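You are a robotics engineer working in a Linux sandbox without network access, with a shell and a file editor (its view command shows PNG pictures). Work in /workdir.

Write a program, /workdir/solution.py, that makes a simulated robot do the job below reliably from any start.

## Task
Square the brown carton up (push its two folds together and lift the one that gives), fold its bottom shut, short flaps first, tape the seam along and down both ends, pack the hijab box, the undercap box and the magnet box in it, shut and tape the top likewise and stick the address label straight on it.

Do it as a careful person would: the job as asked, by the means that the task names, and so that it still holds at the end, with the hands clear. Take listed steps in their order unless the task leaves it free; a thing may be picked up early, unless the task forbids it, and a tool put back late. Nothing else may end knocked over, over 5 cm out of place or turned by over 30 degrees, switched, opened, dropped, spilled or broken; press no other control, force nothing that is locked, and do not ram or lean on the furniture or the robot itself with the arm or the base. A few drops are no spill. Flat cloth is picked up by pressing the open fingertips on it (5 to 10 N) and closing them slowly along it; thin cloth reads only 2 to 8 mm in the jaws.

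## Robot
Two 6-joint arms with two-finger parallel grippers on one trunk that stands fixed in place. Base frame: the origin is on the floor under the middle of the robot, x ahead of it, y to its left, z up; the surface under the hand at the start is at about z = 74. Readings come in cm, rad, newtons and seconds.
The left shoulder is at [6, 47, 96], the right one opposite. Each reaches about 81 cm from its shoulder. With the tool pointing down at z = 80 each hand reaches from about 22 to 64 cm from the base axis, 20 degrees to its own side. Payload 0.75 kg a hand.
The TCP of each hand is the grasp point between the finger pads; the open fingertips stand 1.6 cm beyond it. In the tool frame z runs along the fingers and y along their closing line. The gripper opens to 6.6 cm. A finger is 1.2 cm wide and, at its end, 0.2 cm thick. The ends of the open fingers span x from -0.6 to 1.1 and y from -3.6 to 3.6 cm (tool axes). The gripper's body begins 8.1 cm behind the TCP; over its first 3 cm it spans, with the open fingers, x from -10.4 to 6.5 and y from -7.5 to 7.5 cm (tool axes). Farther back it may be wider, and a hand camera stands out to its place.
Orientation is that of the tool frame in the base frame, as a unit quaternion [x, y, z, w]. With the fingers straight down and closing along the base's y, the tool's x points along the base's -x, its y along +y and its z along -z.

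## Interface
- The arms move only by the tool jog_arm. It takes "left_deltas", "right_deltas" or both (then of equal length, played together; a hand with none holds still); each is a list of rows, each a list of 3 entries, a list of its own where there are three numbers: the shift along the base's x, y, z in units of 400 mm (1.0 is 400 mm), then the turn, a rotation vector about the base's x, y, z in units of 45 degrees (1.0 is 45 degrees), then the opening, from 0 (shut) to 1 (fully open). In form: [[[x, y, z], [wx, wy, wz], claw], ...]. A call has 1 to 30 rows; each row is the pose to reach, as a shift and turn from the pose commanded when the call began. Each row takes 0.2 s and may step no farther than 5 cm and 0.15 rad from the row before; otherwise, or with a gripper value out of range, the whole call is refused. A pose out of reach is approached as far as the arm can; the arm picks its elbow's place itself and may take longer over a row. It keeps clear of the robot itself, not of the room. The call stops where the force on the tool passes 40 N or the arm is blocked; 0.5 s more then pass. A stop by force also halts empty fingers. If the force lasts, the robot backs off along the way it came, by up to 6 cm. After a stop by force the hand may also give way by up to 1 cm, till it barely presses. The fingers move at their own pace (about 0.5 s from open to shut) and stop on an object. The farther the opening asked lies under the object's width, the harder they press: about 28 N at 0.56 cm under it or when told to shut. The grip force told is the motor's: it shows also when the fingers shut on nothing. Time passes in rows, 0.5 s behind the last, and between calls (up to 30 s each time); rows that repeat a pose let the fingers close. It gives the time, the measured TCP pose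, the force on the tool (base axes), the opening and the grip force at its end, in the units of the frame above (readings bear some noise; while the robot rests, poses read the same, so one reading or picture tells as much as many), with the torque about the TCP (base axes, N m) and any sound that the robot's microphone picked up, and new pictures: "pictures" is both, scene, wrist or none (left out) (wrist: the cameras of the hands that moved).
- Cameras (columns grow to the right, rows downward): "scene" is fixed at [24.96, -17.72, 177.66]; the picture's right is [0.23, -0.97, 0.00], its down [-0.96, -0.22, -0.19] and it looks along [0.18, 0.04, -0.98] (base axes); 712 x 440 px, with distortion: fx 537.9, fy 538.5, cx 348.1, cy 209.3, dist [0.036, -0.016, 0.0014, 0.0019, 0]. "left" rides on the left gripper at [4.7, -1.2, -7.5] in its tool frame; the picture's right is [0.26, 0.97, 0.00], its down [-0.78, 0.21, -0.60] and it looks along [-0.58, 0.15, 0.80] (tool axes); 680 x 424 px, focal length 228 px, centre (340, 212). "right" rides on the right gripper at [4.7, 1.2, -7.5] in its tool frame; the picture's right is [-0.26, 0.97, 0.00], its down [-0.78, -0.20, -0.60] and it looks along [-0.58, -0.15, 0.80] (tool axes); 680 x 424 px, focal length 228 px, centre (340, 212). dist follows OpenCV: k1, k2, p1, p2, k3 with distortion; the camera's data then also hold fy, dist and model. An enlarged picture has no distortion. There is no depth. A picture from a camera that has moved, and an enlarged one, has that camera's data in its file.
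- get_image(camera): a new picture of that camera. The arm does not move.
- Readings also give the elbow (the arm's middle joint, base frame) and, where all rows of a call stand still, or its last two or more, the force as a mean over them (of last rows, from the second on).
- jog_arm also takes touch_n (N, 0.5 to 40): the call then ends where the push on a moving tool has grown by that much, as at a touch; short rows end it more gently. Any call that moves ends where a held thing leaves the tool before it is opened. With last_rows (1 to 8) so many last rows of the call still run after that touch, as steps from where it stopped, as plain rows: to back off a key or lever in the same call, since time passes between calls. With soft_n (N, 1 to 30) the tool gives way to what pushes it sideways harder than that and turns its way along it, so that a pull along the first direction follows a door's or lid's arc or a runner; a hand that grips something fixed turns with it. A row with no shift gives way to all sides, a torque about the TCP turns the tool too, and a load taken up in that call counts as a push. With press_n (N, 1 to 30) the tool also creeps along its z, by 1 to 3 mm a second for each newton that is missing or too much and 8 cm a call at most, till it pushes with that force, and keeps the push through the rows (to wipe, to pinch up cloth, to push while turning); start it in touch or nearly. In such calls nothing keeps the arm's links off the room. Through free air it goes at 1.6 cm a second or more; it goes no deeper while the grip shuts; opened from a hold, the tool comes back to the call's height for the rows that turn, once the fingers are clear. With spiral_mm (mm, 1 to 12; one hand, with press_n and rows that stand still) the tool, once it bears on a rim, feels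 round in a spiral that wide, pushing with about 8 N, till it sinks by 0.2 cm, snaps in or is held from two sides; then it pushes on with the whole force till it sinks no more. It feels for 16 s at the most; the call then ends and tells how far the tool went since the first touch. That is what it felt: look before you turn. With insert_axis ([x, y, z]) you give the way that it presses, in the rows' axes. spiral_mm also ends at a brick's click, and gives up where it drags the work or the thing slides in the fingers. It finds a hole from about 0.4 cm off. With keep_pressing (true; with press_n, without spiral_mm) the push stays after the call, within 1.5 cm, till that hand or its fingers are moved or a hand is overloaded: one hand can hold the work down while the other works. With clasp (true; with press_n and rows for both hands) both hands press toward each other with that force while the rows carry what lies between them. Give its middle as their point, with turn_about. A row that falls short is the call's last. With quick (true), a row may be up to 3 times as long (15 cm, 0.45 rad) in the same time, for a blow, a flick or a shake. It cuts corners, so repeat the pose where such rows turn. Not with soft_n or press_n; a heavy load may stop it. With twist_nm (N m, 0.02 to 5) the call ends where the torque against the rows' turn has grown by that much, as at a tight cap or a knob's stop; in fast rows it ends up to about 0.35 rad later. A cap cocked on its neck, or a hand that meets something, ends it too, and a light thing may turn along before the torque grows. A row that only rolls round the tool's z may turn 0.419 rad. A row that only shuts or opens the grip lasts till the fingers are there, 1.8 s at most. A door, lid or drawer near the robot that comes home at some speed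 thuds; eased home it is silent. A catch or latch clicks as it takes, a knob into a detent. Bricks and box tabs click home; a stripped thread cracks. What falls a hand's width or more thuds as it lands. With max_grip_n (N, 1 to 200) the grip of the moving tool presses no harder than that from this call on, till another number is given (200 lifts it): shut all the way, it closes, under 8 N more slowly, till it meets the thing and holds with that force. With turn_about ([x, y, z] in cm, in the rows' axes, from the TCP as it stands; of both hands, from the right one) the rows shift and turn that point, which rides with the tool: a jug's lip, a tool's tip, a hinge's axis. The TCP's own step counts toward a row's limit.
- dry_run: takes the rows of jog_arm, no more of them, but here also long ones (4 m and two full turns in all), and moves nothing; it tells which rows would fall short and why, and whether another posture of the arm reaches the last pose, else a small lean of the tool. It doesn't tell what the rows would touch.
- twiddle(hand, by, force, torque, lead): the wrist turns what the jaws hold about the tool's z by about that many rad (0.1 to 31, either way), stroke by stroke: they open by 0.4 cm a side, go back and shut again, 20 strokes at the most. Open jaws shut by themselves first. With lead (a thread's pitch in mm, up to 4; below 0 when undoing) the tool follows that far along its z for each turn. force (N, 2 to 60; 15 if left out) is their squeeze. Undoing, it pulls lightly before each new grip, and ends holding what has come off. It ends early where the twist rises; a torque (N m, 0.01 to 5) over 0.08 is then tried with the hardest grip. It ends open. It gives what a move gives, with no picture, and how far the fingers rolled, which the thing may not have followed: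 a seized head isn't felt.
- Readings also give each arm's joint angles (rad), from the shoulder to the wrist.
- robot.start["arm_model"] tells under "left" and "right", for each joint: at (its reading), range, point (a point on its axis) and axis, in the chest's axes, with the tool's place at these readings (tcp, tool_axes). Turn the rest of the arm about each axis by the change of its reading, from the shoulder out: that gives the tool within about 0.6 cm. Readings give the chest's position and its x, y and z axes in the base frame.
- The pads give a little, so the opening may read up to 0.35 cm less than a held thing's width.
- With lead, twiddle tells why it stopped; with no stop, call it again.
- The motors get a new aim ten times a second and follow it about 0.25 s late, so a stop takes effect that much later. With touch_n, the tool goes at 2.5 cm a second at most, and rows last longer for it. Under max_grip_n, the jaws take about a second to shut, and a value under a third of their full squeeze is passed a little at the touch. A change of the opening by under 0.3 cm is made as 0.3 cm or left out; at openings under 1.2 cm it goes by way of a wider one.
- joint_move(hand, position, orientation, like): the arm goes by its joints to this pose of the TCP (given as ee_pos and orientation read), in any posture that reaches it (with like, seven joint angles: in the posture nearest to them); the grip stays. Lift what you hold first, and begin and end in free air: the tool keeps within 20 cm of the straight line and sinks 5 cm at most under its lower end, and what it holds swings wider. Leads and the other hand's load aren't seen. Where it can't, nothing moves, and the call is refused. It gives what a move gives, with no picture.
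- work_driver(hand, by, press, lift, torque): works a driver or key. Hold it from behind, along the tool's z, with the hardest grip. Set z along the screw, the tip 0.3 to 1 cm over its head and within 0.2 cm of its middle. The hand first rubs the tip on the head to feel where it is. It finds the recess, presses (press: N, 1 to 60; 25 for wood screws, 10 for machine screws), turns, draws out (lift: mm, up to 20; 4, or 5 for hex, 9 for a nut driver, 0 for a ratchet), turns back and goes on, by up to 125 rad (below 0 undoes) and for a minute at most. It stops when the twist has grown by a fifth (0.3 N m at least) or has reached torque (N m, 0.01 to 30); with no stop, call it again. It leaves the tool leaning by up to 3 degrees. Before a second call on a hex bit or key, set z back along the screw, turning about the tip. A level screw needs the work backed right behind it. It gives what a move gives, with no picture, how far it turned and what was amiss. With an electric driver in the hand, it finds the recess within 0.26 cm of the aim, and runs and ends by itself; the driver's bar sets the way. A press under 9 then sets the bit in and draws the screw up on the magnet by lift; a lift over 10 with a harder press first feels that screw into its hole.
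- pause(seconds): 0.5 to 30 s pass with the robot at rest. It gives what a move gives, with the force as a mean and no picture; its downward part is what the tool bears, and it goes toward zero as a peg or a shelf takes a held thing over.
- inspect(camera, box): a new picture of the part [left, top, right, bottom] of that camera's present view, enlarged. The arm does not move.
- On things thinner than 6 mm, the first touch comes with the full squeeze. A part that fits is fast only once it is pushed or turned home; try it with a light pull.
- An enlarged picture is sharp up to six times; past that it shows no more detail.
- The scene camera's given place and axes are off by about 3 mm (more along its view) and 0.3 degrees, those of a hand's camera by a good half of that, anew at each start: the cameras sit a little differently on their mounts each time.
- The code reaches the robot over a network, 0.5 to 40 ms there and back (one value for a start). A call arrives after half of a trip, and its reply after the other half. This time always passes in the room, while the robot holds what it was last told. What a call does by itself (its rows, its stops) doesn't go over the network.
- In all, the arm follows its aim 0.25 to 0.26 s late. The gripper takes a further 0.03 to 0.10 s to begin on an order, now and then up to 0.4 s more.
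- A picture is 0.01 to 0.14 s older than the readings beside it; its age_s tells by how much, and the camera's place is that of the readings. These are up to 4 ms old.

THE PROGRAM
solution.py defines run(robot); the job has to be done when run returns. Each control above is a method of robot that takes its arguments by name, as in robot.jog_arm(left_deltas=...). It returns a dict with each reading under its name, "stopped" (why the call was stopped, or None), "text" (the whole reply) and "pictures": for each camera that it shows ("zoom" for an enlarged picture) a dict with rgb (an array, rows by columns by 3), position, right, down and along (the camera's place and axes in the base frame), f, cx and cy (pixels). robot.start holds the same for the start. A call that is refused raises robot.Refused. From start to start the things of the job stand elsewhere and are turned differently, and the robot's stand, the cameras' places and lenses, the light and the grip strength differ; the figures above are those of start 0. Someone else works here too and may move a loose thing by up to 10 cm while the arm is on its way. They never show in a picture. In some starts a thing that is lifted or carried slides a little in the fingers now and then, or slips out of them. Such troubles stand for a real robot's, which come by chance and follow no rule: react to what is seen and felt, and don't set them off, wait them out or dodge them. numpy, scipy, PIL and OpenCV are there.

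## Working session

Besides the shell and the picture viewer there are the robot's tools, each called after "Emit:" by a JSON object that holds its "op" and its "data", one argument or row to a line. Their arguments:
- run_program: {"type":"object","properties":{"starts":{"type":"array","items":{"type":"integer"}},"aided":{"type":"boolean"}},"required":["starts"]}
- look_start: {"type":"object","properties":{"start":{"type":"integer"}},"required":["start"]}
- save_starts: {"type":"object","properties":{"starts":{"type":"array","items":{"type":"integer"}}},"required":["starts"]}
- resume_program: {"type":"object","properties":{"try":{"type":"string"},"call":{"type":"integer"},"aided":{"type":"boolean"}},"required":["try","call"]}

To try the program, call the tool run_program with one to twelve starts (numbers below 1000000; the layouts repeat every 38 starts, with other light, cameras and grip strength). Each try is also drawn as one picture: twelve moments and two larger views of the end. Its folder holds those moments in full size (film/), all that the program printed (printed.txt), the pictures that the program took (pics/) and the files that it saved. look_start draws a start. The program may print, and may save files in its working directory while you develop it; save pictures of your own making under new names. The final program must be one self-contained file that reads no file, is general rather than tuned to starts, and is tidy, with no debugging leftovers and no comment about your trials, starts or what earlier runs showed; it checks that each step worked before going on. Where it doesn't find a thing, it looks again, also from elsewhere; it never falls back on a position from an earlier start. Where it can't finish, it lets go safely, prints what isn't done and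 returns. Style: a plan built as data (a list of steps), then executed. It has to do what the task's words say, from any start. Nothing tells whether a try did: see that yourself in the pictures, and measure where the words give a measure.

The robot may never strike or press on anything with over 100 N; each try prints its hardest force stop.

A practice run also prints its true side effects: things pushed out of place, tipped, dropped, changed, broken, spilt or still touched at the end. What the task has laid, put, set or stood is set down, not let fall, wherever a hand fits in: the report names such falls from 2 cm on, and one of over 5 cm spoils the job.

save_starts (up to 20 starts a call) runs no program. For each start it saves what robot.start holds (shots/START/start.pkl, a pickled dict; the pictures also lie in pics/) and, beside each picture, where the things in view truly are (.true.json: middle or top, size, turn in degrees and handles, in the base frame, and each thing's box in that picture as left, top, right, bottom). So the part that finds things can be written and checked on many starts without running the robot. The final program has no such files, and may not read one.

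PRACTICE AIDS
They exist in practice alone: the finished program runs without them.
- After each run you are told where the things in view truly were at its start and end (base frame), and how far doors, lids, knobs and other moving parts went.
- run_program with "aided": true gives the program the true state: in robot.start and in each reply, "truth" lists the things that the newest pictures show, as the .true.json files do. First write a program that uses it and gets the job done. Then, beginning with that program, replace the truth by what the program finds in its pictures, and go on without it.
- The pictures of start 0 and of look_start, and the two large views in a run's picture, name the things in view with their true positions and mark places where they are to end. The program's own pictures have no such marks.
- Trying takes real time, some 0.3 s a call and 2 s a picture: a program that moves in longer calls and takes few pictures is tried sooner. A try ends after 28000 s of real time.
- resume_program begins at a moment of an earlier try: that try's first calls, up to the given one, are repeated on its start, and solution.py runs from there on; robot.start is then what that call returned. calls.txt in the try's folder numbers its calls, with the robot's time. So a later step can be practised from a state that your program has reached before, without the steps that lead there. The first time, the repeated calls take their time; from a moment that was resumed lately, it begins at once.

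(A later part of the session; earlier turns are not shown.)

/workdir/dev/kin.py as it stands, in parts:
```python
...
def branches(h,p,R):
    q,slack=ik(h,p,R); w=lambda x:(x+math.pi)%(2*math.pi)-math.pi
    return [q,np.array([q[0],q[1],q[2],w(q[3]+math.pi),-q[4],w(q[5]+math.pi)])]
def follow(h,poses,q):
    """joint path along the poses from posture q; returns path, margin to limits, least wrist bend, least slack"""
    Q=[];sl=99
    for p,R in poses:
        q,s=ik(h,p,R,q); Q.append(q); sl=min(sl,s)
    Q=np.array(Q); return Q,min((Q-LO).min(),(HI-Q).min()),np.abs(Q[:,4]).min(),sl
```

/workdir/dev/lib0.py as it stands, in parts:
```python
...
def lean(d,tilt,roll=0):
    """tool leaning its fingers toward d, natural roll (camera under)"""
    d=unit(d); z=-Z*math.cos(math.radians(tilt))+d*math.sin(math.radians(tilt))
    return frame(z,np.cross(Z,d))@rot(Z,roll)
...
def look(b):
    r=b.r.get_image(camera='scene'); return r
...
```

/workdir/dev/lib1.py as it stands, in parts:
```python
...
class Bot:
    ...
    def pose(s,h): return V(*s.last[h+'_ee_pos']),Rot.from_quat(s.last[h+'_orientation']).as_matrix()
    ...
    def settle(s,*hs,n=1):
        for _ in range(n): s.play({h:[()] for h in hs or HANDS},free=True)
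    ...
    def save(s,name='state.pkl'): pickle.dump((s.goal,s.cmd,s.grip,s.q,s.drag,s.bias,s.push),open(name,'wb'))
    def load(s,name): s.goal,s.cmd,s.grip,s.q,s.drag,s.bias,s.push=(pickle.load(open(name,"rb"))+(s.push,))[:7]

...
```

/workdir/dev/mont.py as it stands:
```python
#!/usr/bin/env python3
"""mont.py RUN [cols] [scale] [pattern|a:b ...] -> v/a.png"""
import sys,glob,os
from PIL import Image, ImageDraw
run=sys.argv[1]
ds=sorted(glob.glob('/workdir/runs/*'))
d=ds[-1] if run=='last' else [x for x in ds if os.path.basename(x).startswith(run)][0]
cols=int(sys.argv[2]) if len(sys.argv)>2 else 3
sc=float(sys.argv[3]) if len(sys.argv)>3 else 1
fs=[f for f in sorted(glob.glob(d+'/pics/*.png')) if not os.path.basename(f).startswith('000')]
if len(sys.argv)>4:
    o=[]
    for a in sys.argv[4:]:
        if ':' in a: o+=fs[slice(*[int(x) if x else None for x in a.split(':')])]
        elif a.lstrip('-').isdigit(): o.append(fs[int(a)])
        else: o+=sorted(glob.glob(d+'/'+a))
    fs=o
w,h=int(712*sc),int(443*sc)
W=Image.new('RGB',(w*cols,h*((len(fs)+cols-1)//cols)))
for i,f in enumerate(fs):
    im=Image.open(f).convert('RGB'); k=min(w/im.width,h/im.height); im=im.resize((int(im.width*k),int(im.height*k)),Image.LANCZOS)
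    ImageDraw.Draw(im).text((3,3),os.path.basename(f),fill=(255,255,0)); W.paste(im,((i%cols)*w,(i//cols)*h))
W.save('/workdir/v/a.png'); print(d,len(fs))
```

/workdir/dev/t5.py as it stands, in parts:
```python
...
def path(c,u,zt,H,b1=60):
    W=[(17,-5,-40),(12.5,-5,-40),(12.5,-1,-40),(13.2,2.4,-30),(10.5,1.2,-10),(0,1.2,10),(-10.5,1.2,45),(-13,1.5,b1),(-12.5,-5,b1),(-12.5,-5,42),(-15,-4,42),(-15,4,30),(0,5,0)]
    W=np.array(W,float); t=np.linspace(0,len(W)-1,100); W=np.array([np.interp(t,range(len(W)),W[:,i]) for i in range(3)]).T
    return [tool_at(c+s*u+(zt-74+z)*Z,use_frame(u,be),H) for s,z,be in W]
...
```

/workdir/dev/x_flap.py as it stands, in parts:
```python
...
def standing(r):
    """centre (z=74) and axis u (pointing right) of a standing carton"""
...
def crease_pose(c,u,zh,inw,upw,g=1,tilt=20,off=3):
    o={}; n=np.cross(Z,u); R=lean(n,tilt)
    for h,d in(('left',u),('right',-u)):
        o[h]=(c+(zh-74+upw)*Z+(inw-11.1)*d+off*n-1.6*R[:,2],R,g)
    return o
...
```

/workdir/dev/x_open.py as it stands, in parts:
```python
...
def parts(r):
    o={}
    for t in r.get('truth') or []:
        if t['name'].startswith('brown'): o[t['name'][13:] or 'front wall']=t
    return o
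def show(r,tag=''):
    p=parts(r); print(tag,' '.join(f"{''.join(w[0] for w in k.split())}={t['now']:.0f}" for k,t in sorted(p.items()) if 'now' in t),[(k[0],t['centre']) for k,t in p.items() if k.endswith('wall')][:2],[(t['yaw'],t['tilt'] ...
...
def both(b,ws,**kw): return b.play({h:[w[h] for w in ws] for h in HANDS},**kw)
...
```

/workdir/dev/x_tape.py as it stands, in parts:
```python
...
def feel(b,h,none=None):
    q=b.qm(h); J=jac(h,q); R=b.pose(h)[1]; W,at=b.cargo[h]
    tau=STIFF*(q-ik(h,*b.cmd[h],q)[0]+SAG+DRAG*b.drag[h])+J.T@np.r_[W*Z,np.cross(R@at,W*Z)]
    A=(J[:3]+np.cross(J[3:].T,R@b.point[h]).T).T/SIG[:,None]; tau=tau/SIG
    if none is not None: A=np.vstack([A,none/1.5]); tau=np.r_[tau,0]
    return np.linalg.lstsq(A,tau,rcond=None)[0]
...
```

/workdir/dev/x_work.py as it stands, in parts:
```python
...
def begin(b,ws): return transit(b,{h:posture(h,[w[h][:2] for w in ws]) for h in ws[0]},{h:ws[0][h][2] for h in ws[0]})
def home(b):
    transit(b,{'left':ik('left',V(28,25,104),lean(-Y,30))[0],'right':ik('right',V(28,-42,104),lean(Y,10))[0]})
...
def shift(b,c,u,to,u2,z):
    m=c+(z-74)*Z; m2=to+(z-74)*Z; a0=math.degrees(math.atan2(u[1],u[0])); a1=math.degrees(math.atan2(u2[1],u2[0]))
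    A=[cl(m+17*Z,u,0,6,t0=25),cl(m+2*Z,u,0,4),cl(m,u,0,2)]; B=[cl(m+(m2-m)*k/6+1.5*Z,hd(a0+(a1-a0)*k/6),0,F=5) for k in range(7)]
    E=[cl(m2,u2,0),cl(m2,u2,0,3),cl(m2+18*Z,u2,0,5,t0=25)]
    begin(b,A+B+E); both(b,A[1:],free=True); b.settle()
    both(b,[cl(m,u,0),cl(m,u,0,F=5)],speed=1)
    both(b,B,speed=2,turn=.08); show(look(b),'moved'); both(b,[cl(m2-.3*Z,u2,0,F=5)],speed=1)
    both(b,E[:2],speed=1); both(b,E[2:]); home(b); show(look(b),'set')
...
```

View /workdir/v/a.png

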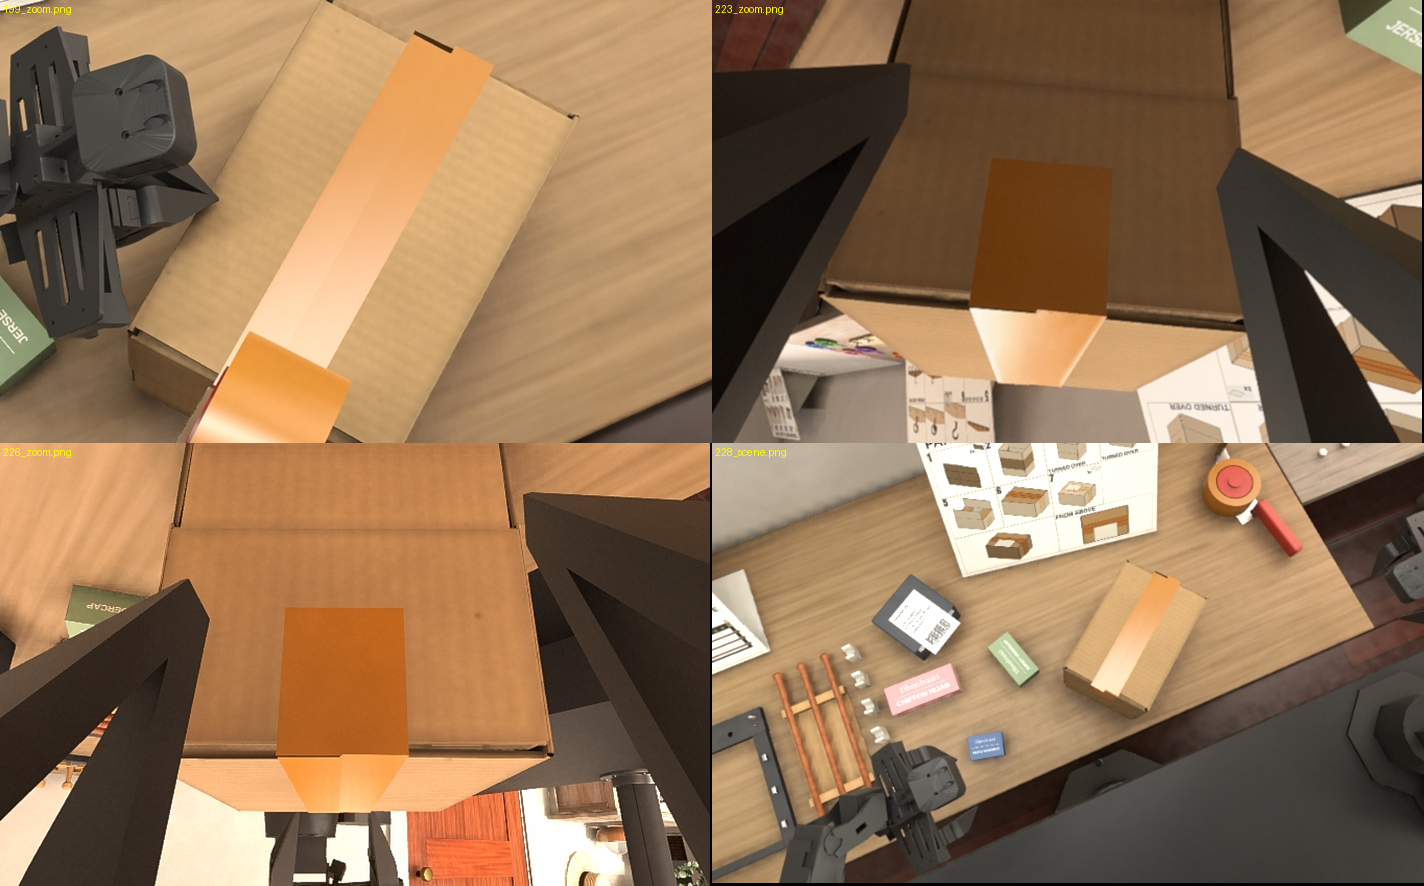

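```bash
cd /workdir; cat > dev/t8.py <<'E'
import sys; sys.path.insert(0,'/workdir/dev')
from x_tape import *
def cl2(m,u,ph,gap=0,F=0,t0=8,t1=8,sg=1):
    o={}; t=t0*max(0,math.cos(math.radians(ph)))+t1*max(0,-math.cos(math.radians(ph)))
    for h,d in(('left',u),('right',-u)):
        R=rot(-u*sg,ph)@lean(d,90+t*math.cos(math.radians(ph))/max(abs(math.cos(math.radians(ph))),1e-9)*-1)
        o[h]=(m-(11.35+gap)*d-1.6*R[:,2],R,1,F*d)
    return o
def cl3(m,u,ph,gap=0,F=0,t=8):
    o={}
    for h,d in(('left',u),('right',-u)):
        R=rot(np.cross(Z,d),t*abs(math.cos(math.radians(ph))))@rot(-u,ph)@lean(d,90); o[h]=(m-(11.35+gap)*d-1.6*R[:,2],R,1,F*d)
    return o
if __name__=='__main__':
  for sg in(1,-1):
    for y0,y1 in((-53,-90),(-90,-90),(-53,-53)):
        m=V(40,-9.5,84.5); print(sg,y0,y1)
        ws=[cl3(m+12*Z,hd(y0),180*sg,4,t=20),cl3(m,hd(y0),180*sg,2,t=14)]+[cl3(m+5*Z,hd(y0+(y1-y0)*k/4),180*sg,t=14) for k in range(5)]+[cl3(m+5*Z,hd(y1),ph*sg) for ph in range(170,-1,-10)]+[cl3(m-2.5*Z,hd(y1),0)]
        for h in HANDS:
            P=[w[h][:2] for w in ws]
            for q in branches(h,*P[0]):
                Q,mg,w,s=follow(h,P,q); print('  ',h,Q[0].round(1),Q[-1].round(1),f'm{mg:.2f} w{w:.2f} s{s:.0f}')
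E
python3 dev/t8.py
```

```text
1 -53 -90
   left [ 1.1  0.1  2.2 -2.7  0.5 -0.4] [ 0.6  0.9  1.8 -4.2  1.2 -2.7] m-1.34 w0.47 s18
   left [ 1.1  0.1  2.2  0.5 -0.5  2.8] [ 0.6  0.9  1.8 -1.1 -1.2  0.5] m-0.79 w0.47 s18
   right [0.2 0.9 0.9 1.1 1.9 1.2] [ 0.1  0.8  2.1  1.7  1.4 -2.8] m0.13 w1.28 s4
   right [ 0.2  0.9  0.9 -2.  -1.9 -2. ] [ 0.1  0.8  2.1 -1.5 -1.4 -6. ] m-2.92 w1.28 s4
1 -90 -90
   left [0.6 0.4 1.9 1.6 0.9 1. ] [ 0.6  0.9  1.8  2.1  1.2 -2.7] m0.36 w0.93 s18
   left [ 0.6  0.4  1.9 -1.5 -0.9 -2.1] [ 0.6  0.9  1.8 -1.1 -1.2 -5.8] m-2.77 w0.93 s18
   right [0.1 0.2 2.1 1.3 1.3 0.9] [ 0.1  0.8  2.1  1.7  1.4 -2.8] m0.22 w1.28 s25
   right [ 0.1  0.2  2.1 -1.8 -1.3 -2.3] [ 0.1  0.8  2.1 -1.5 -1.4 -6. ] m-2.92 w1.28 s25
1 -53 -53
   left [ 1.1  0.1  2.2 -2.7  0.5 -0.4] [ 1.1  0.8  2.1 -2.9  1.1 -3.2] m-0.20 w0.47 s25
   left [ 1.1  0.1  2.2  0.5 -0.5  2.8] [ 1.1  0.8  2.1  0.2 -1.1 -0.1] m-0.00 w0.47 s25
   right [0.2 0.9 0.9 1.1 1.9 1.2] [ 0.2  1.2  1.   1.2  1.8 -2.2] m0.04 w1.82 s4
   right [ 0.2  0.9  0.9 -2.  -1.9 -2. ] [ 0.2  1.2  1.  -1.9 -1.8 -5.4] m-2.34 w1.82 s4
-1 -53 -90
   left [ 1.1  0.1  2.2 -2.7  0.5 -0.4] [ 0.6  0.9  1.8 -4.2  1.2  3.6] m-1.34 w0.47 s18
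   left [ 1.1  0.1  2.2  0.5 -0.5  2.8] [ 0.6  0.9  1.8 -1.1 -1.2  6.7] m-3.84 w0.47 s18
   right [0.2 0.9 0.9 1.1 1.9 1.2] [0.1 0.8 2.1 1.7 1.4 3.5] m-0.59 w1.28 s4
   right [ 0.2  0.9  0.9 -2.  -1.9 -2. ] [ 0.1  0.8  2.1 -1.5 -1.4  0.3] m-0.10 w1.28 s4
-1 -90 -90
   left [0.6 0.4 1.9 1.6 0.9 1. ] [0.6 0.9 1.8 2.1 1.2 3.6] m-0.70 w0.93 s18
   left [ 0.6  0.4  1.9 -1.5 -0.9 -2.1] [ 0.6  0.9  1.8 -1.1 -1.2  0.5] m0.36 w0.93 s18
   right [0.1 0.2 2.1 1.3 1.3 0.9] [0.1 0.8 2.1 1.7 1.4 3.5] m-0.59 w1.28 s25
   right [ 0.1  0.2  2.1 -1.8 -1.3 -2.3] [ 0.1  0.8  2.1 -1.5 -1.4  0.3] m0.31 w1.28 s25
-1 -53 -53
   left [ 1.1  0.1  2.2 -2.7  0.5 -0.4] [ 1.1  0.8  2.1 -2.9  1.1  3.1] m-0.03 w0.47 s25
   left [ 1.1  0.1  2.2  0.5 -0.5  2.8] [ 1.1  0.8  2.1  0.2 -1.1  6.2] m-3.17 w0.47 s25
   right [0.2 0.9 0.9 1.1 1.9 1.2] [0.2 1.2 1.  1.2 1.8 4. ] m-1.08 w1.82 s4
   right [ 0.2  0.9  0.9 -2.  -1.9 -2. ] [ 0.2  1.2  1.  -1.9 -1.8  0.9] m-0.12 w1.82 s4
```

```bash
cd /workdir; cat > dev/x_pack.py <<'E'
from x_tape import *
def cl3(m,u,ph,gap=0,F=0,t=8):
    o={}
    for h,d in(('left',u),('right',-u)):
        R=rot(np.cross(Z,d),t*abs(math.cos(math.radians(ph))))@rot(-u,ph)@lean(d,90); o[h]=(m-(11.35+gap)*d-1.6*R[:,2],R,1,F*d)
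    return o
def flip(b,c,u,to):
    m=c+11*Z; hi=to+16*Z; lo=to+7.3*Z
    A=[cl3(m+17*Z,u,180,7,t=25),cl3(m+3*Z,u,180,4,t=16),cl3(m,u,180,2,t=14)]; B=[cl3(m+5*Z,u,180,F=6,t=14),cl3(hi,u,180,F=6,t=14)]; C=[cl3(hi,u,ph,F=6,t=np.interp(ph,[0,180],[12,14])) for ph in range(170,-1,-10)]
    begin(b,A+B+C); both(b,A[1:],free=True); b.settle()
    both(b,[cl3(m,u,180,t=14),cl3(m,u,180,F=6,t=14)],speed=1); print([feel(b,h).round(1) for h in HANDS])
    both(b,B,speed=2); show(look(b),'lift')
    both(b,C[:9]); show(look(b),'half'); both(b,C[9:]); show(look(b),'turned')
    both(b,[cl3(lo+1.5*Z,u,0,F=6,t=12)],speed=1.5); show(look(b),'low')
    both(b,[cl3(lo,u,0,F=6,t=12)],speed=1); show(look(b),'low')
    both(b,[cl3(lo,u,0,t=12),cl3(lo,u,0,3,t=12)],speed=1); show(look(b),'let go')
    both(b,[cl3(lo+20*Z,u,0,7,t=30)]); home(b)
E
cat > solution.py <<'E'
import sys; sys.path.insert(0,'/workdir/dev')
from x_pack import *
def run(robot):
    robot.start.update(robot.pause(seconds=.5))
    b=Bot(robot); b.load('/workdir/runs/061_start22/state.pkl')
    c,u=standing(look(b))
    shift(b,c,u,V(39,-10,74),-Y,86.6)
    c,u=standing(look(b)); print(c,u)
    flip(b,c,u,V(39,-10,74)); r=look(b); show(r); print(standing(r))
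    b.save()
E
tail -1 runs/061_start22/calls.txt
```

```text
198 334.7 s get_image
```

Emit:
{"op": "resume_program", "data": {
  "try": "061_start22",
  "call": 198,
  "aided": true
}}

```text
start 22: the program ran to its end; ended at 393 s after 38 calls; force stops 0; side effects: none; picture: runs/062_start22/film.png
truly, at the start (base frame, cm): brown carton middle [38.6, -7.2, 74.2], turned -85.0 degrees; hijab box middle [48.9, 30.0, 75.9], turned -92.0 degrees; brown carton inside top [34.2, -7.5, 81.8], turned -85.0 degrees; undercap box middle [47.6, 11.6, 75.7], turned 17.0 degrees; magnet box middle [34.1, 22.8, 75.3], turned -104.0 degrees; address label middle [60.0, 24.3, 81.5], turned -60.0 degrees; rung bracket middle [38.3, 40.5, 76.1], turned -90.0 degrees; brown carton left bottom flap middle [29.9, -4.4, 74.8], turned to 0.0 degrees (shut 90.0, open 0.0); brown carton front bottom flap middle [29.8, -7.9, 74.2], turned to 0.0 degrees (shut 90.0, open 0.0); rung bracket middle [44.1, 40.5, 76.1], turned -86.0 degrees; brown carton left wall middle [38.4, -3.7, 74.8], turned to 2.0 degrees (shut 90.0, open 0.0); rung bracket middle [32.5, 40.5, 76.1], turned -94.0 degrees; rung bracket middle [49.9, 40.5, 76.1], turned -94.0 degrees; brown carton back bottom flap middle [31.0, -22.8, 75.1], turned to 0.0 degrees (shut 90.0, open 0.0); brown carton back wall middle [39.9, -22.1, 75.1], turned to 178.0 degrees (shut 90.0, open 0.0); rung middle [46.5, 45.7, 75.9], turned 0.0 degrees
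truly, at the end (base frame, cm): brown carton middle [42.5, -9.6, 74.2], turned -87.0 degrees; hijab box middle [48.9, 30.0, 75.9], turned -92.0 degrees; brown carton inside top [38.1, -9.8, 81.8], turned -87.0 degrees; undercap box middle [47.6, 11.6, 75.7], turned 17.0 degrees; magnet box middle [34.1, 22.8, 75.3], turned -104.0 degrees; address label middle [60.0, 24.3, 81.5], turned -60.0 degrees; rung bracket middle [32.5, 40.5, 76.1], turned -94.0 degrees; rung bracket middle [38.3, 40.5, 76.1], turned -90.0 degrees; brown carton right wall middle [43.0, -20.5, 81.9], turned to 92.1 degrees (shut 90.0, open 0.0); brown carton right bottom flap middle [38.4, -16.9, 81.7], turned to 93.4 degrees (shut 90.0, open 0.0); brown carton left wall middle [42.0, 1.8, 81.9], turned to 92.1 degrees (shut 90.0, open 0.0); rung bracket middle [44.1, 40.5, 76.1], turned -86.0 degrees; brown carton left bottom flap middle [37.8, -2.2, 82.0], turned to 94.3 degrees (shut 90.0, open 0.0); brown carton back bottom flap middle [37.5, -9.3, 85.7], turned to 90.3 degrees (shut 90.0, open 0.0); brown carton back wall middle [42.5, -9.1, 89.5], turned to 87.9 degrees (shut 90.0, open 0.0); brown carton right top flap middle [51.5, -20.1, 81.9], turned to 0.0 degrees (shut 90.0, open 0.0)
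truly, parts that move: brown carton left bottom flap turns from 90 (shut) to 0 (open) degrees: 0 at the start, 0 to 96.1 on the way, 94.3 at the end; brown carton front bottom flap turns from 90 (shut) to 0 (open) degrees: 0 at the start, 0 to 90.4 on the way, 90.3 at the end; brown carton left wall turns from 90 (shut) to 0 (open) degrees: 2 at the start, 2 to 92.1 on the way, 92.1 at the end; brown carton back bottom flap turns from 90 (shut) to 0 (open) degrees: 0 at the start, 0 to 90.4 on the way, 90.3 at the end; brown carton back wall turns from 90 (shut) to 0 (open) degrees: 178 at the start, 87.9 to 178 on the way, 87.9 at the end; brown carton right bottom flap turns from 90 (shut) to 0 (open) degrees: 95.1 at the start, 93.4 to 95.1 on the way, 93.4 at the end; brown carton back top flap turns from 90 (shut) to 0 (open) degrees: 1.4 at the start, 0.1 to 1.4 on the way, 0.9 at the end; brown carton right wall turns from 90 (shut) to 0 (open) degrees: 92.1 at the start, 92.1 to 92.1 on the way, 92.1 at the end
   posture left [ 1.2 -0.1  2.1  1.5 -0.3 -1.4] m0.50 w0.28 s18
   posture right [ 0.2  1.   0.4  1.2  2.1 -1.6] m0.06 w1.34 s0
moved bbf=90 btf=0 bw=88 fbf=90 ftf=1 lbf=96 ltf=1 lw=92 rbf=95 rw=92 [('f', [31.1, -10.1, 90.0]), ('r', [39.0, -20.7, 88.1])] [(-88.0, 103)]
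set bbf=90 fbf=90 lbf=96 ltf=1 lw=92 rbf=95 rw=92 [('f', [31.1, -10.0, 86.6]), ('r', [39.0, -20.7, 86.6])] [(-89.0, 90)]
[38.8 -9.8 74. ] [ 0.06 -1.   -0.  ]
   posture left [0.6 0.1 1.9 1.4 0.9 1.3] m0.50 w0.84 s21
   posture right [-0.   0.1  2.   1.1  1.4  1.1] m0.49 w1.32 s22
[array([ 0.3,  3.4, -1.3]), array([ 1.1, -3.1, -1.3])]
lift bbf=90 btf=1 bw=88 fbf=90 ftf=1 lbf=96 ltf=1 lw=92 rbf=95 rw=92 [('f', [30.9, -10.3, 91.3]), ('r', [39.0, -20.9, 91.5])] [(-88.0, 91)]
half bbf=90 btf=1 bw=88 fbf=90 lbf=94 ltf=1 lw=92 rtf=0 rw=92 [('f', [38.5, -9.7, 76.3]), ('l', [39.2, 1.5, 84.3])] [(-87.0, 9)]
turned bbf=90 btf=1 bw=88 fbf=90 ftf=1 lbf=94 ltf=1 lw=92 rtf=0 rw=92 [('f', [43.8, -9.8, 75.2]), ('l', [42.2, 1.7, 82.8])] [(-87.0, 8)]
low bbf=90 btf=1 bw=88 fbf=90 ftf=1 lbf=94 ltf=1 lw=92 rtf=0 rw=92 [('f', [42.4, -9.7, 74.2]), ('l', [41.8, 1.8, 81.9])] [(-87.0, 0)]
low bbf=90 btf=1 bw=88 fbf=90 ftf=1 lbf=94 ltf=1 lw=92 rtf=0 rw=92 [('f', [42.5, -9.7, 74.2]), ('l', [42.0, 1.8, 81.9])] [(-87.0, 0)]
let go bbf=90 btf=1 bw=88 fbf=90 ftf=1 lbf=94 ltf=1 lw=92 rtf=0 rw=92 [('f', [42.5, -9.6, 74.2]), ('l', [42.0, 1.8, 81.9])] [(-87.0, 0)]
 bbf=90 bw=88 fbf=90 lbf=94 ltf=1 lw=92 rtf=0 rw=92 [('f', [42.5, -9.6, 74.2]), ('r', [43.0, -20.5, 81.9])] [(-87.0, 0)]
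(array([37.45, -9.6 , 74.  ]), array([0., 0., 0.]))
```

```bash
cd /workdir; python3 dev/mont.py last 3 .65 -9:; tail -1 $(ls -d runs/* | tail -1)/calls.txt
```

```text
/workdir/runs/062_start22 9
236 392.9 s get_image
```

View /workdir/v/a.png

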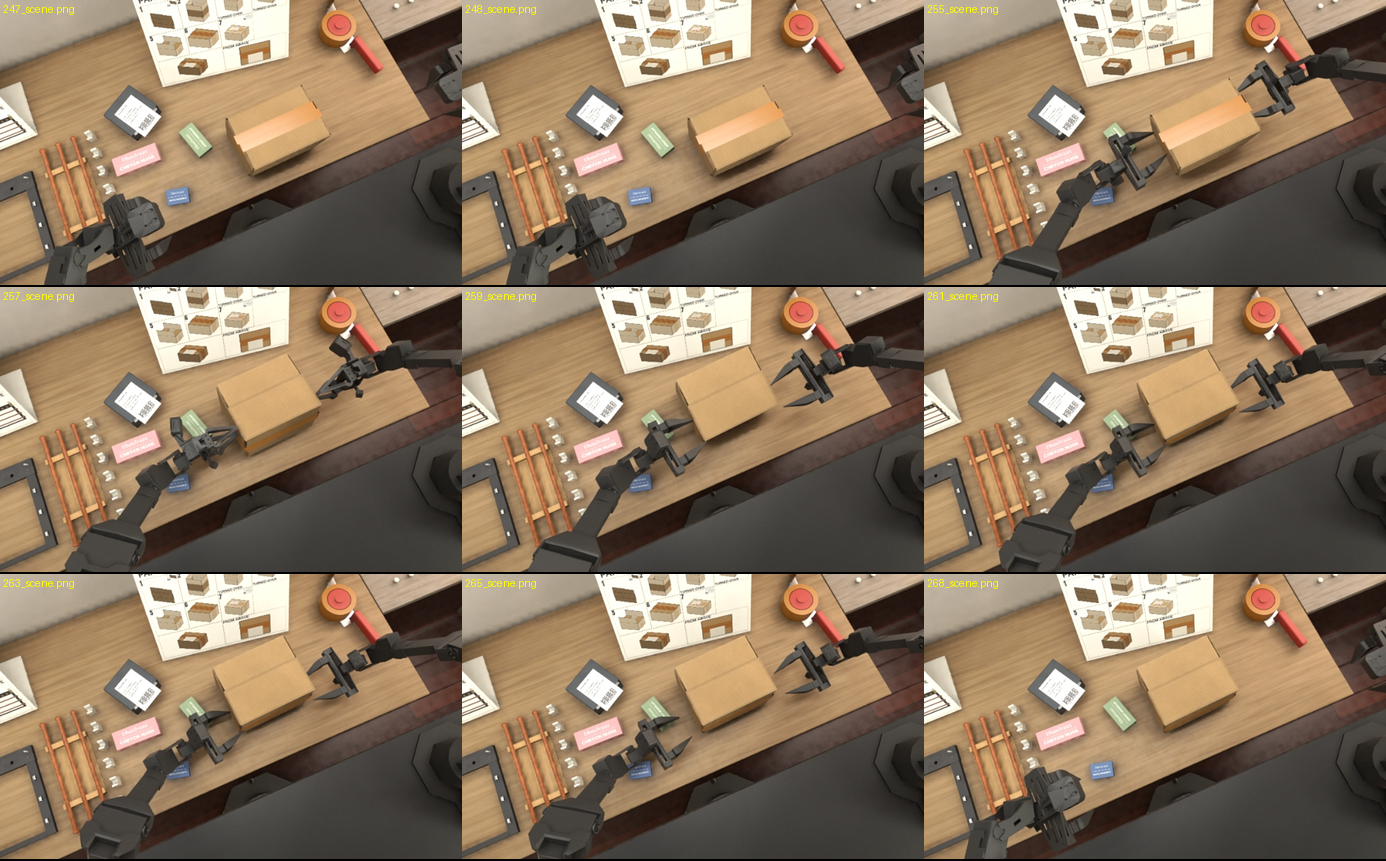

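```bash
cd /workdir; cat >> dev/x_pack.py <<'E'
def cl3(m,u,ph,gap=0,F=0,t=8,g=.3):
    o={}
    for h,d in(('left',u),('right',-u)):
        R=rot(np.cross(Z,d),t*abs(math.cos(math.radians(ph))))@rot(-u,ph)@lean(d,90); o[h]=(m-(11.35+gap)*d-1.6*R[:,2],R,g,F*d)
    return o
def squeeze(b,pose,u,want):
    F=want
    for h in HANDS: b.point[h]=1.6*Z
    for k in range(4):
        both(b,[pose(F)],speed=1); f=(feel(b,'right')@u-feel(b,'left')@u)/2; print('  squeeze',round(F,1),[feel(b,h).round(1) for h in HANDS])
        F=np.clip(F+1.1*(want-f),0,want+6)
        if abs(want-f)<1: break
    return F
def flip(b,c,u,to):
    m=c+11.6*Z; hi=to+17.5*Z; lo=to+6.3*Z
    A=[cl3(m+17*Z,u,180,7,t=25),cl3(m+3*Z,u,180,4,t=16),cl3(m,u,180,2,t=12)]; C=lambda F:[cl3(hi,u,ph,F=F,t=12) for ph in range(180,-1,-10)]
    begin(b,A+C(0)); both(b,A[1:],free=True); b.settle()
    both(b,[cl3(m,u,180,t=12)],speed=1); F=squeeze(b,lambda F:cl3(m,u,180,F=F,t=12),u,8); C=C(F)
    both(b,C[:1],speed=2); show(look(b),'lift')
    both(b,C[1:10]); show(look(b),'half'); print([feel(b,h).round(1) for h in HANDS]); both(b,C[10:]); show(look(b),'turned'); print([feel(b,h).round(1) for h in HANDS])
    both(b,[cl3(lo+1.5*Z,u,0,F=F,t=12)],speed=1.5); show(look(b),'low')
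    both(b,[cl3(lo,u,0,F=F,t=12)],speed=1); show(look(b),'low')
    both(b,[cl3(lo,u,0,t=12),cl3(lo,u,0,3,t=12)],speed=1); show(look(b),'let go')
    both(b,[cl3(lo+20*Z,u,0,7,t=30)]); home(b)
def shift(b,c,u,to,u2,z,want=6):
    m=c+(z-74)*Z; m2=to+(z-74)*Z; a0=math.degrees(math.atan2(u[1],u[0])); a1=math.degrees(math.atan2(u2[1],u2[0])); t=25
    A=[cl3(m+15*Z,u,0,4,t=35),cl3(m+2*Z,u,0,3,t=t),cl3(m,u,0,2,t=t)]; B=lambda F:[cl3(m+(m2-m)*k/6+2*Z,hd(a0+(a1-a0)*k/6),0,F=F,t=t) for k in range(7)]
    E=[cl3(m2,u2,0,t=t),cl3(m2,u2,0,3,t=t),cl3(m2+15*Z,u2,0,4,t=35)]
    begin(b,A+B(0)+E); both(b,A[1:],free=True); b.settle()
    both(b,[cl3(m,u,0,t=t)],speed=1); F=squeeze(b,lambda F:cl3(m,u,0,F=F,t=t),u,want)
    both(b,B(F),speed=2,turn=.08); show(look(b),'moved'); both(b,[cl3(m2-.3*Z,u2,0,F=F,t=t)],speed=1)
    both(b,E[:2],speed=1); both(b,E[2:]); home(b); show(look(b),'set')
E
sed -i 's/-Y,86.6)/-Y,88.5)/' solution.py
```

```text
(no output)
```

Emit:
{"op": "resume_program", "data": {
  "try": "061_start22",
  "call": 198,
  "aided": true
}}

```text
start 22: the program ran to its end; ended at 401 s after 44 calls; force stops 0; side effects: none; picture: runs/063_start22/film.png
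truly, at the start (base frame, cm): brown carton middle [38.6, -7.2, 74.2], turned -85.0 degrees; hijab box middle [48.9, 30.0, 75.9], turned -92.0 degrees; brown carton inside top [34.2, -7.5, 81.8], turned -85.0 degrees; undercap box middle [47.6, 11.6, 75.7], turned 17.0 degrees; magnet box middle [34.1, 22.8, 75.3], turned -104.0 degrees; address label middle [60.0, 24.3, 81.5], turned -60.0 degrees; rung bracket middle [38.3, 40.5, 76.1], turned -90.0 degrees; brown carton left bottom flap middle [29.9, -4.4, 74.8], turned to 0.0 degrees (shut 90.0, open 0.0); brown carton front bottom flap middle [29.8, -7.9, 74.2], turned to 0.0 degrees (shut 90.0, open 0.0); rung bracket middle [44.1, 40.5, 76.1], turned -86.0 degrees; brown carton left wall middle [38.4, -3.7, 74.8], turned to 2.0 degrees (shut 90.0, open 0.0); rung bracket middle [32.5, 40.5, 76.1], turned -94.0 degrees; rung bracket middle [49.9, 40.5, 76.1], turned -94.0 degrees; brown carton back bottom flap middle [31.0, -22.8, 75.1], turned to 0.0 degrees (shut 90.0, open 0.0); brown carton back wall middle [39.9, -22.1, 75.1], turned to 178.0 degrees (shut 90.0, open 0.0); rung middle [46.5, 45.7, 75.9], turned 0.0 degrees
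truly, at the end (base frame, cm): brown carton middle [49.1, -9.3, 79.2], turned -87.0 degrees; hijab box middle [48.9, 30.0, 75.9], turned -92.0 degrees; brown carton inside top [41.4, -9.7, 74.8], turned -87.0 degrees; undercap box middle [47.6, 11.6, 75.7], turned 17.0 degrees; magnet box middle [34.1, 22.8, 75.3], turned -104.0 degrees; address label middle [60.0, 24.3, 81.5], turned -60.0 degrees; brown carton right top flap middle [42.0, -20.6, 87.7], turned to 0.0 degrees (shut 90.0, open 0.0); brown carton left top flap middle [40.8, 1.7, 87.7], turned to 1.2 degrees (shut 90.0, open 0.0); rung bracket middle [32.5, 40.5, 76.1], turned -94.0 degrees; rung bracket middle [38.3, 40.5, 76.1], turned -90.0 degrees; brown carton right wall middle [42.0, -20.6, 79.2], turned to 92.1 degrees (shut 90.0, open 0.0); rung bracket middle [44.1, 40.5, 76.1], turned -86.0 degrees; brown carton left wall middle [40.8, 1.7, 79.2], turned to 92.1 degrees (shut 90.0, open 0.0); brown carton back top flap middle [33.7, -9.6, 88.1], turned to -0.6 degrees (shut 90.0, open 0.0); rung bracket middle [49.9, 40.5, 76.1], turned -94.0 degrees; rung middle [46.5, 45.7, 75.9], turned 0.0 degrees
truly, parts that move: brown carton left bottom flap turns from 90 (shut) to 0 (open) degrees: 0 at the start, 0 to 96.1 on the way, 92.9 at the end; brown carton front bottom flap turns from 90 (shut) to 0 (open) degrees: 0 at the start, 0 to 90.4 on the way, 90.3 at the end; brown carton left wall turns from 90 (shut) to 0 (open) degrees: 2 at the start, 2 to 92.2 on the way, 92.1 at the end; brown carton back bottom flap turns from 90 (shut) to 0 (open) degrees: 0 at the start, 0 to 90.4 on the way, 90.2 at the end; brown carton back wall turns from 90 (shut) to 0 (open) degrees: 178 at the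 start, 87.9 to 178 on the way, 87.9 at the end; brown carton right bottom flap turns from 90 (shut) to 0 (open) degrees: 95.1 at the start, 92 to 105.1 on the way, 92 at the end; brown carton right wall turns from 90 (shut) to 0 (open) degrees: 92.1 at the start, 92.1 to 92.1 on the way, 92.1 at the end; brown carton left top flap turns from 90 (shut) to 0 (open) degrees: 1.2 at the start, 1.2 to 1.2 on the way, 1.2 at the end
   posture left [ 1.2 -0.   1.9  2.5 -0.4 -2.3] m0.59 w0.24 s15
   posture right [ 0.2  0.8  0.6  1.   2.  -1.7] m0.15 w1.12 s1
  squeeze 6 [array([ 0.6, -2.6, -3.9]), array([ 4.3, -3.5,  0.5])]
  squeeze 10.9 [array([-7. ,  8.7,  1.5]), array([ 7.6, -7.6,  1.7])]
  squeeze 5.5 [array([-2.4,  2.6,  0.5]), array([ 3.9, -3.6,  1.3])]
  squeeze 7.3 [array([-3.8,  4.6, -1. ]), array([ 5.1, -4.6,  1. ])]
moved bbf=90 bw=88 fbf=90 ftf=1 lbf=96 ltf=1 lw=92 rbf=95 rtf=0 rw=92 [('f', [36.1, -10.5, 86.6]), ('l', [42.6, 1.7, 86.6])] [(-84.0, 90)]
set fbf=90 lbf=96 ltf=1 lw=92 rbf=95 rtf=0 rw=92 [('f', [36.0, -10.7, 86.6]), ('r', [44.7, -20.8, 86.6])] [(-84.0, 90)]
[ 43.7 -10.   74. ] [ 0.13 -0.99 -0.  ]
   posture left [0.5 0.2 1.8 1.4 0.8 1.4] m0.46 w0.80 s19
   posture right [-0.   0.3  1.6  1.1  1.5  1.2] m0.49 w1.41 s15
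  squeeze 8 [array([ 0.6,  3.5, -1.7]), array([ 2. , -4.5, -1.5])]
  squeeze 12.3 [array([ 0.3,  7.5, -1.3]), array([ 2.3, -9. , -0.3])]
lift bbf=90 btf=-1 bw=88 fbf=90 lbf=96 ltf=1 lw=92 rbf=95 rtf=0 rw=92 [('f', [31.6, -10.6, 92.7]), ('r', [40.3, -20.7, 92.8])] [(-84.0, 90)]
half bbf=90 btf=-1 bw=88 fbf=90 lbf=95 ltf=1 lw=92 rbf=94 rtf=0 rw=92 [('f', [39.7, -9.8, 83.2]), ('r', [40.1, -20.5, 91.1])] [(-87.0, 1)]
[array([-0.2,  7.2, -0.7]), array([ 1. , -7.4, -0.7])]
turned bbf=90 btf=-1 bw=88 fbf=90 lbf=93 ltf=1 lw=92 rbf=92 rtf=0 rw=92 [('f', [49.2, -9.5, 91.3]), ('r', [42.0, -20.7, 92.0])] [(-88.0, 86)]
[array([-0.3,  7.7, -0.3]), array([ 1.6, -9.2,  0.4])]
low bbf=90 btf=-1 bw=88 fbf=90 lbf=93 ltf=1 lw=92 rbf=92 rtf=0 rw=92 [('f', [49.1, -9.4, 81.9]), ('r', [42.0, -20.7, 82.7])] [(-87.0, 87)]
low bbf=90 btf=-1 bw=88 fbf=90 lbf=93 ltf=1 lw=92 rbf=92 rtf=0 rw=92 [('f', [49.1, -9.3, 80.3]), ('r', [42.1, -20.6, 81.1])] [(-87.0, 87)]
let go bbf=90 btf=-1 bw=88 fbf=90 lbf=93 ltf=1 lw=92 rbf=92 rtf=0 rw=92 [('f', [49.1, -9.3, 79.2]), ('r', [42.0, -20.6, 79.2])] [(-87.0, 90)]
 btf=-1 ltf=1 lw=92 rtf=0 rw=92 [('f', [49.1, -9.3, 79.2]), ('r', [42.0, -20.6, 79.2])] [(-87.0, 90)]
(array([41.4, -9.7, 74. ]), array([ 0.02, -1.  , -0.  ]))
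```

```bash
cd /workdir; python3 dev/mont.py last 3 .65 -9:; tail -1 $(ls -d runs/* | tail -1)/calls.txt
```

```text
/workdir/runs/063_start22 9
242 400.6 s get_image
```

View /workdir/v/a.png

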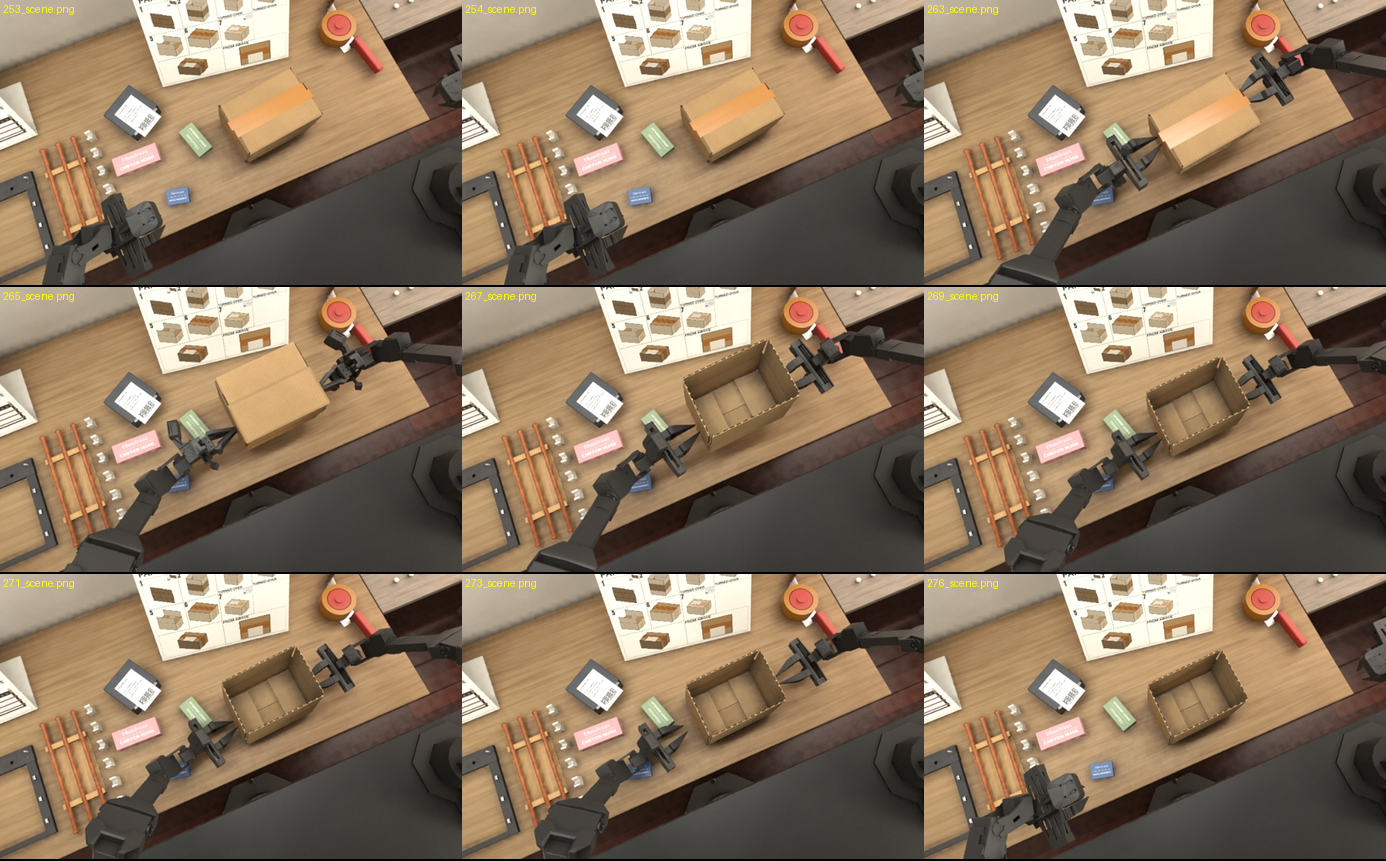

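```bash
cd /workdir; python3 dev/mont.py last 2 1 -11 -10
```

```text
/workdir/runs/063_start22 2
```

View /workdir/v/a.png

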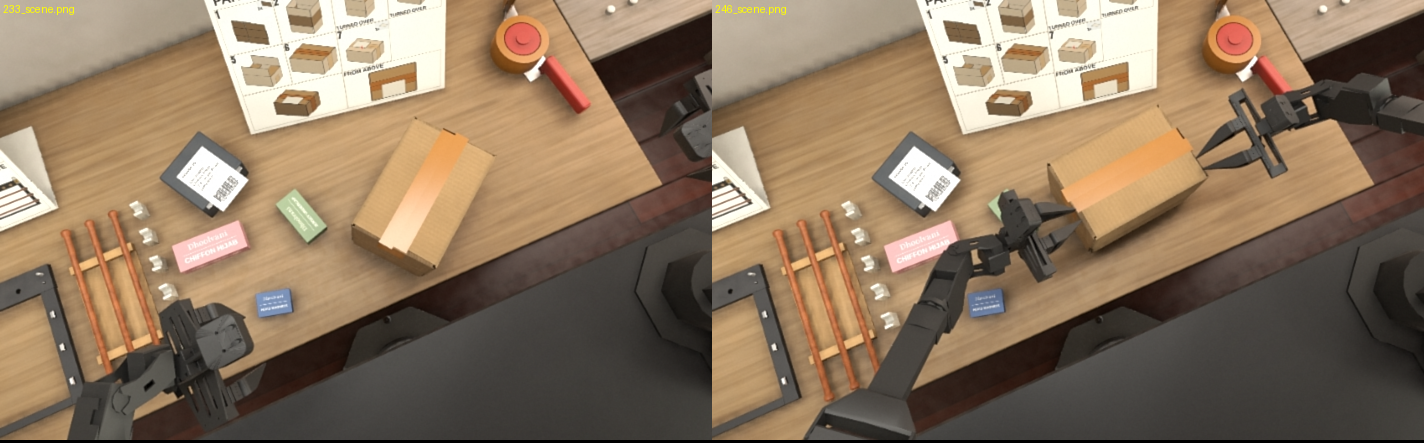

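```bash
cd /workdir; cat >> dev/x_pack.py <<'E'
def tops(r): return {''.join(w[0] for w in k.split()):t['now'] for k,t in parts(r).items() if 'top' in k}
def crease(b,c,u,zh,plan):
    n=np.cross(Z,u)
    def P(inw,upw,F=0,Fz=0,g=1):
        o=crease_pose(c,u,zh,inw,upw,g); return {h:o[h]+(F*d-Fz*Z,) for h,d in(('left',u),('right',-u))}
    begin(b,[P(-7,10),P(1.4,-2.8)]); both(b,[P(-7,6)],free=True); b.settle()
    both(b,[P(-4.5,5.7),P(-3.4,5.5,2),P(-1,4.5,2,2),P(1,2.7,1,3),P(1.6,.5,0,3)],speed=1.5); print('flat',tops(look(b)))
    for angle,t in plan:
        both(b,[P(1.6,.5,0,3),P(1.4,-2.8,0,3)],speed=1.5); print('down',tops(look(b)))
        w={h:min(6.6,.55+(zh-b.tip(h)[2]+.4)*math.tan(math.radians(180-angle))) for h in HANDS}
        both(b,[{h:P(w[h]/2-.2,-2.8,0,2,(6.6+(w[h]-6.6)*k)/6.6)[h] for h in HANDS} for k in(.3,.6,1)],hold=4); print('pinch',tops(look(b)))
        while t>0: b.last=b.r.pause(seconds=min(t,30)); t-=30
        both(b,[P(1.2,-2.8)],hold=2); both(b,[P(1.2,3.5)],speed=2); print('free',angle,tops(look(b)))
    both(b,[P(-5,11)]); b.last=b.r.pause(seconds=30); print('later',tops(look(b)))
E
cat > solution.py <<'E'
import sys; sys.path.insert(0,'/workdir/dev')
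from x_pack import *
def run(robot):
    robot.start.update(robot.pause(seconds=.5))
    b=Bot(robot); b.load('/workdir/runs/063_start22/state.pkl')
    c,u=V(41.4,-9.5,74),hd(-87)
    crease(b,c,u,83.9,[(120,1),(120,10),(120,30),(120,90),(135,1),(135,30)])
    b.save()
E
```

```text
(no output)
```

Emit:
{"op": "resume_program", "data": {
  "try": "063_start22",
  "call": 242,
  "aided": true
}}

```text
start 22: the program ran to its end; ended at 645 s after 59 calls; force stops 0; side effects: none; picture: runs/064_start22/film.png
truly, at the start (base frame, cm): brown carton middle [38.6, -7.2, 74.2], turned -85.0 degrees; hijab box middle [48.9, 30.0, 75.9], turned -92.0 degrees; brown carton inside top [34.2, -7.5, 81.8], turned -85.0 degrees; undercap box middle [47.6, 11.6, 75.7], turned 17.0 degrees; magnet box middle [34.1, 22.8, 75.3], turned -104.0 degrees; address label middle [60.0, 24.3, 81.5], turned -60.0 degrees; rung bracket middle [38.3, 40.5, 76.1], turned -90.0 degrees; brown carton left bottom flap middle [29.9, -4.4, 74.8], turned to 0.0 degrees (shut 90.0, open 0.0); brown carton front bottom flap middle [29.8, -7.9, 74.2], turned to 0.0 degrees (shut 90.0, open 0.0); rung bracket middle [44.1, 40.5, 76.1], turned -86.0 degrees; brown carton left wall middle [38.4, -3.7, 74.8], turned to 2.0 degrees (shut 90.0, open 0.0); rung bracket middle [32.5, 40.5, 76.1], turned -94.0 degrees; rung bracket middle [49.9, 40.5, 76.1], turned -94.0 degrees; brown carton back bottom flap middle [31.0, -22.8, 75.1], turned to 0.0 degrees (shut 90.0, open 0.0); brown carton back wall middle [39.9, -22.1, 75.1], turned to 178.0 degrees (shut 90.0, open 0.0); rung middle [46.5, 45.7, 75.9], turned 0.0 degrees
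truly, at the end (base frame, cm): brown carton middle [47.6, -9.2, 79.2], turned -87.0 degrees; hijab box middle [48.9, 30.0, 75.9], turned -92.0 degrees; brown carton inside top [39.9, -9.6, 74.8], turned -87.0 degrees; undercap box middle [47.6, 11.6, 75.7], turned 17.0 degrees; magnet box middle [34.1, 22.8, 75.3], turned -104.0 degrees; address label middle [60.0, 24.3, 81.5], turned -60.0 degrees; brown carton left top flap middle [39.4, -1.9, 84.6], turned to 79.9 degrees (shut 90.0, open 0.0); brown carton right top flap middle [40.4, -16.7, 84.3], turned to 84.6 degrees (shut 90.0, open 0.0); brown carton left wall middle [39.3, 1.9, 79.3], turned to 92.1 degrees (shut 90.0, open 0.0); brown carton right wall middle [40.4, -20.5, 79.3], turned to 92.1 degrees (shut 90.0, open 0.0); brown carton front top flap middle [47.5, -9.2, 88.1], turned to 1.1 degrees (shut 90.0, open 0.0); brown carton back top flap middle [32.2, -9.4, 88.2], turned to -0.5 degrees (shut 90.0, open 0.0); brown carton left bottom flap middle [39.4, -2.0, 74.7], turned to 91.9 degrees (shut 90.0, open 0.0); brown carton right bottom flap middle [40.4, -16.7, 74.6], turned to 90.9 degrees (shut 90.0, open 0.0); brown carton back wall middle [32.2, -9.4, 79.3], turned to 87.9 degrees (shut 90.0, open 0.0); brown carton front bottom flap middle [43.7, -9.4, 74.2], turned to 89.9 degrees (shut 90.0, open 0.0)
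truly, parts that move: brown carton left bottom flap turns from 90 (shut) to 0 (open) degrees: 0 at the start, 0 to 96.1 on the way, 91.9 at the end; brown carton front bottom flap turns from 90 (shut) to 0 (open) degrees: 0 at the start, 0 to 90.4 on the way, 89.9 at the end; brown carton left wall turns from 90 (shut) to 0 (open) degrees: 2 at the start, 2 to 92.2 on the way, 92.1 at the end; brown carton back bottom flap turns from 90 (shut) to 0 (open) degrees: 0 at the start, 0 to 90.4 on the way, 89.9 at the end; brown carton back wall turns from 90 (shut) to 0 (open) degrees: 178 at the start, 87.9 to 178 on the way, 87.9 at the end; brown carton right bottom flap turns from 90 (shut) to 0 (open) degrees: 95.1 at the start, 90.9 to 105.1 on the way, 90.9 at the end; brown carton right wall turns from 90 (shut) to 0 (open) degrees: 92.1 at the start, 92.1 to 92.1 on the way, 92.1 at the end; brown carton left top flap turns from 90 (shut) to 0 (open) degrees: 1.2 at the start, 1.2 to 133.9 on the way, 79.9 at the end
   posture left [ 0.9  0.5  1.3 -0.3  1.2  1. ] m0.32 w1.12 s4
   posture right [ 0.5  0.1  1.8 -0.2  0.9  0.6] m0.76 w0.64 s18
flat {'ltf': 83.6, 'rtf': 87.9, 'ftf': 1.3, 'btf': -0.6}
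down {'ltf': 123.8, 'rtf': 128.4, 'ftf': 1.3}
pinch {'ltf': 121.6, 'rtf': 127.0, 'ftf': 1.3}
free 120 {'ltf': 71.1, 'rtf': 72.4, 'ftf': 1.3, 'btf': -0.6}
down {'ltf': 127.3, 'rtf': 130.0, 'ftf': 1.3}
pinch {'ltf': 122.6, 'rtf': 127.3, 'ftf': 1.3}
free 120 {'ltf': 73.5, 'rtf': 74.7, 'ftf': 1.3, 'btf': -0.6}
down {'ltf': 126.0, 'rtf': 131.1, 'ftf': 1.3}
pinch {'ltf': 122.0, 'rtf': 128.2, 'ftf': 1.3}
free 120 {'ltf': 74.4, 'rtf': 76.0, 'ftf': 1.2, 'btf': -0.6}
down {'ltf': 127.6, 'rtf': 131.3, 'ftf': 1.2}
pinch {'ltf': 121.2, 'rtf': 125.9, 'ftf': 1.2}
free 120 {'ltf': 75.2, 'rtf': 76.8, 'ftf': 1.1, 'btf': -0.5}
down {'ltf': 125.9, 'rtf': 130.4, 'ftf': 1.1}
pinch {'rtf': 140.6, 'ltf': 133.9, 'ftf': 1.1}
free 135 {'ltf': 79.1, 'rtf': 82.6, 'ftf': 1.1, 'btf': -0.5}
down {'ltf': 126.2, 'rtf': 132.1, 'ftf': 1.1}
pinch {'rtf': 141.1, 'ltf': 133.1, 'ftf': 1.1}
free 135 {'ltf': 79.9, 'rtf': 84.6, 'ftf': 1.1, 'btf': -0.5}
later {'ltf': 79.9, 'rtf': 84.6, 'ftf': 1.1, 'btf': -0.5}
```

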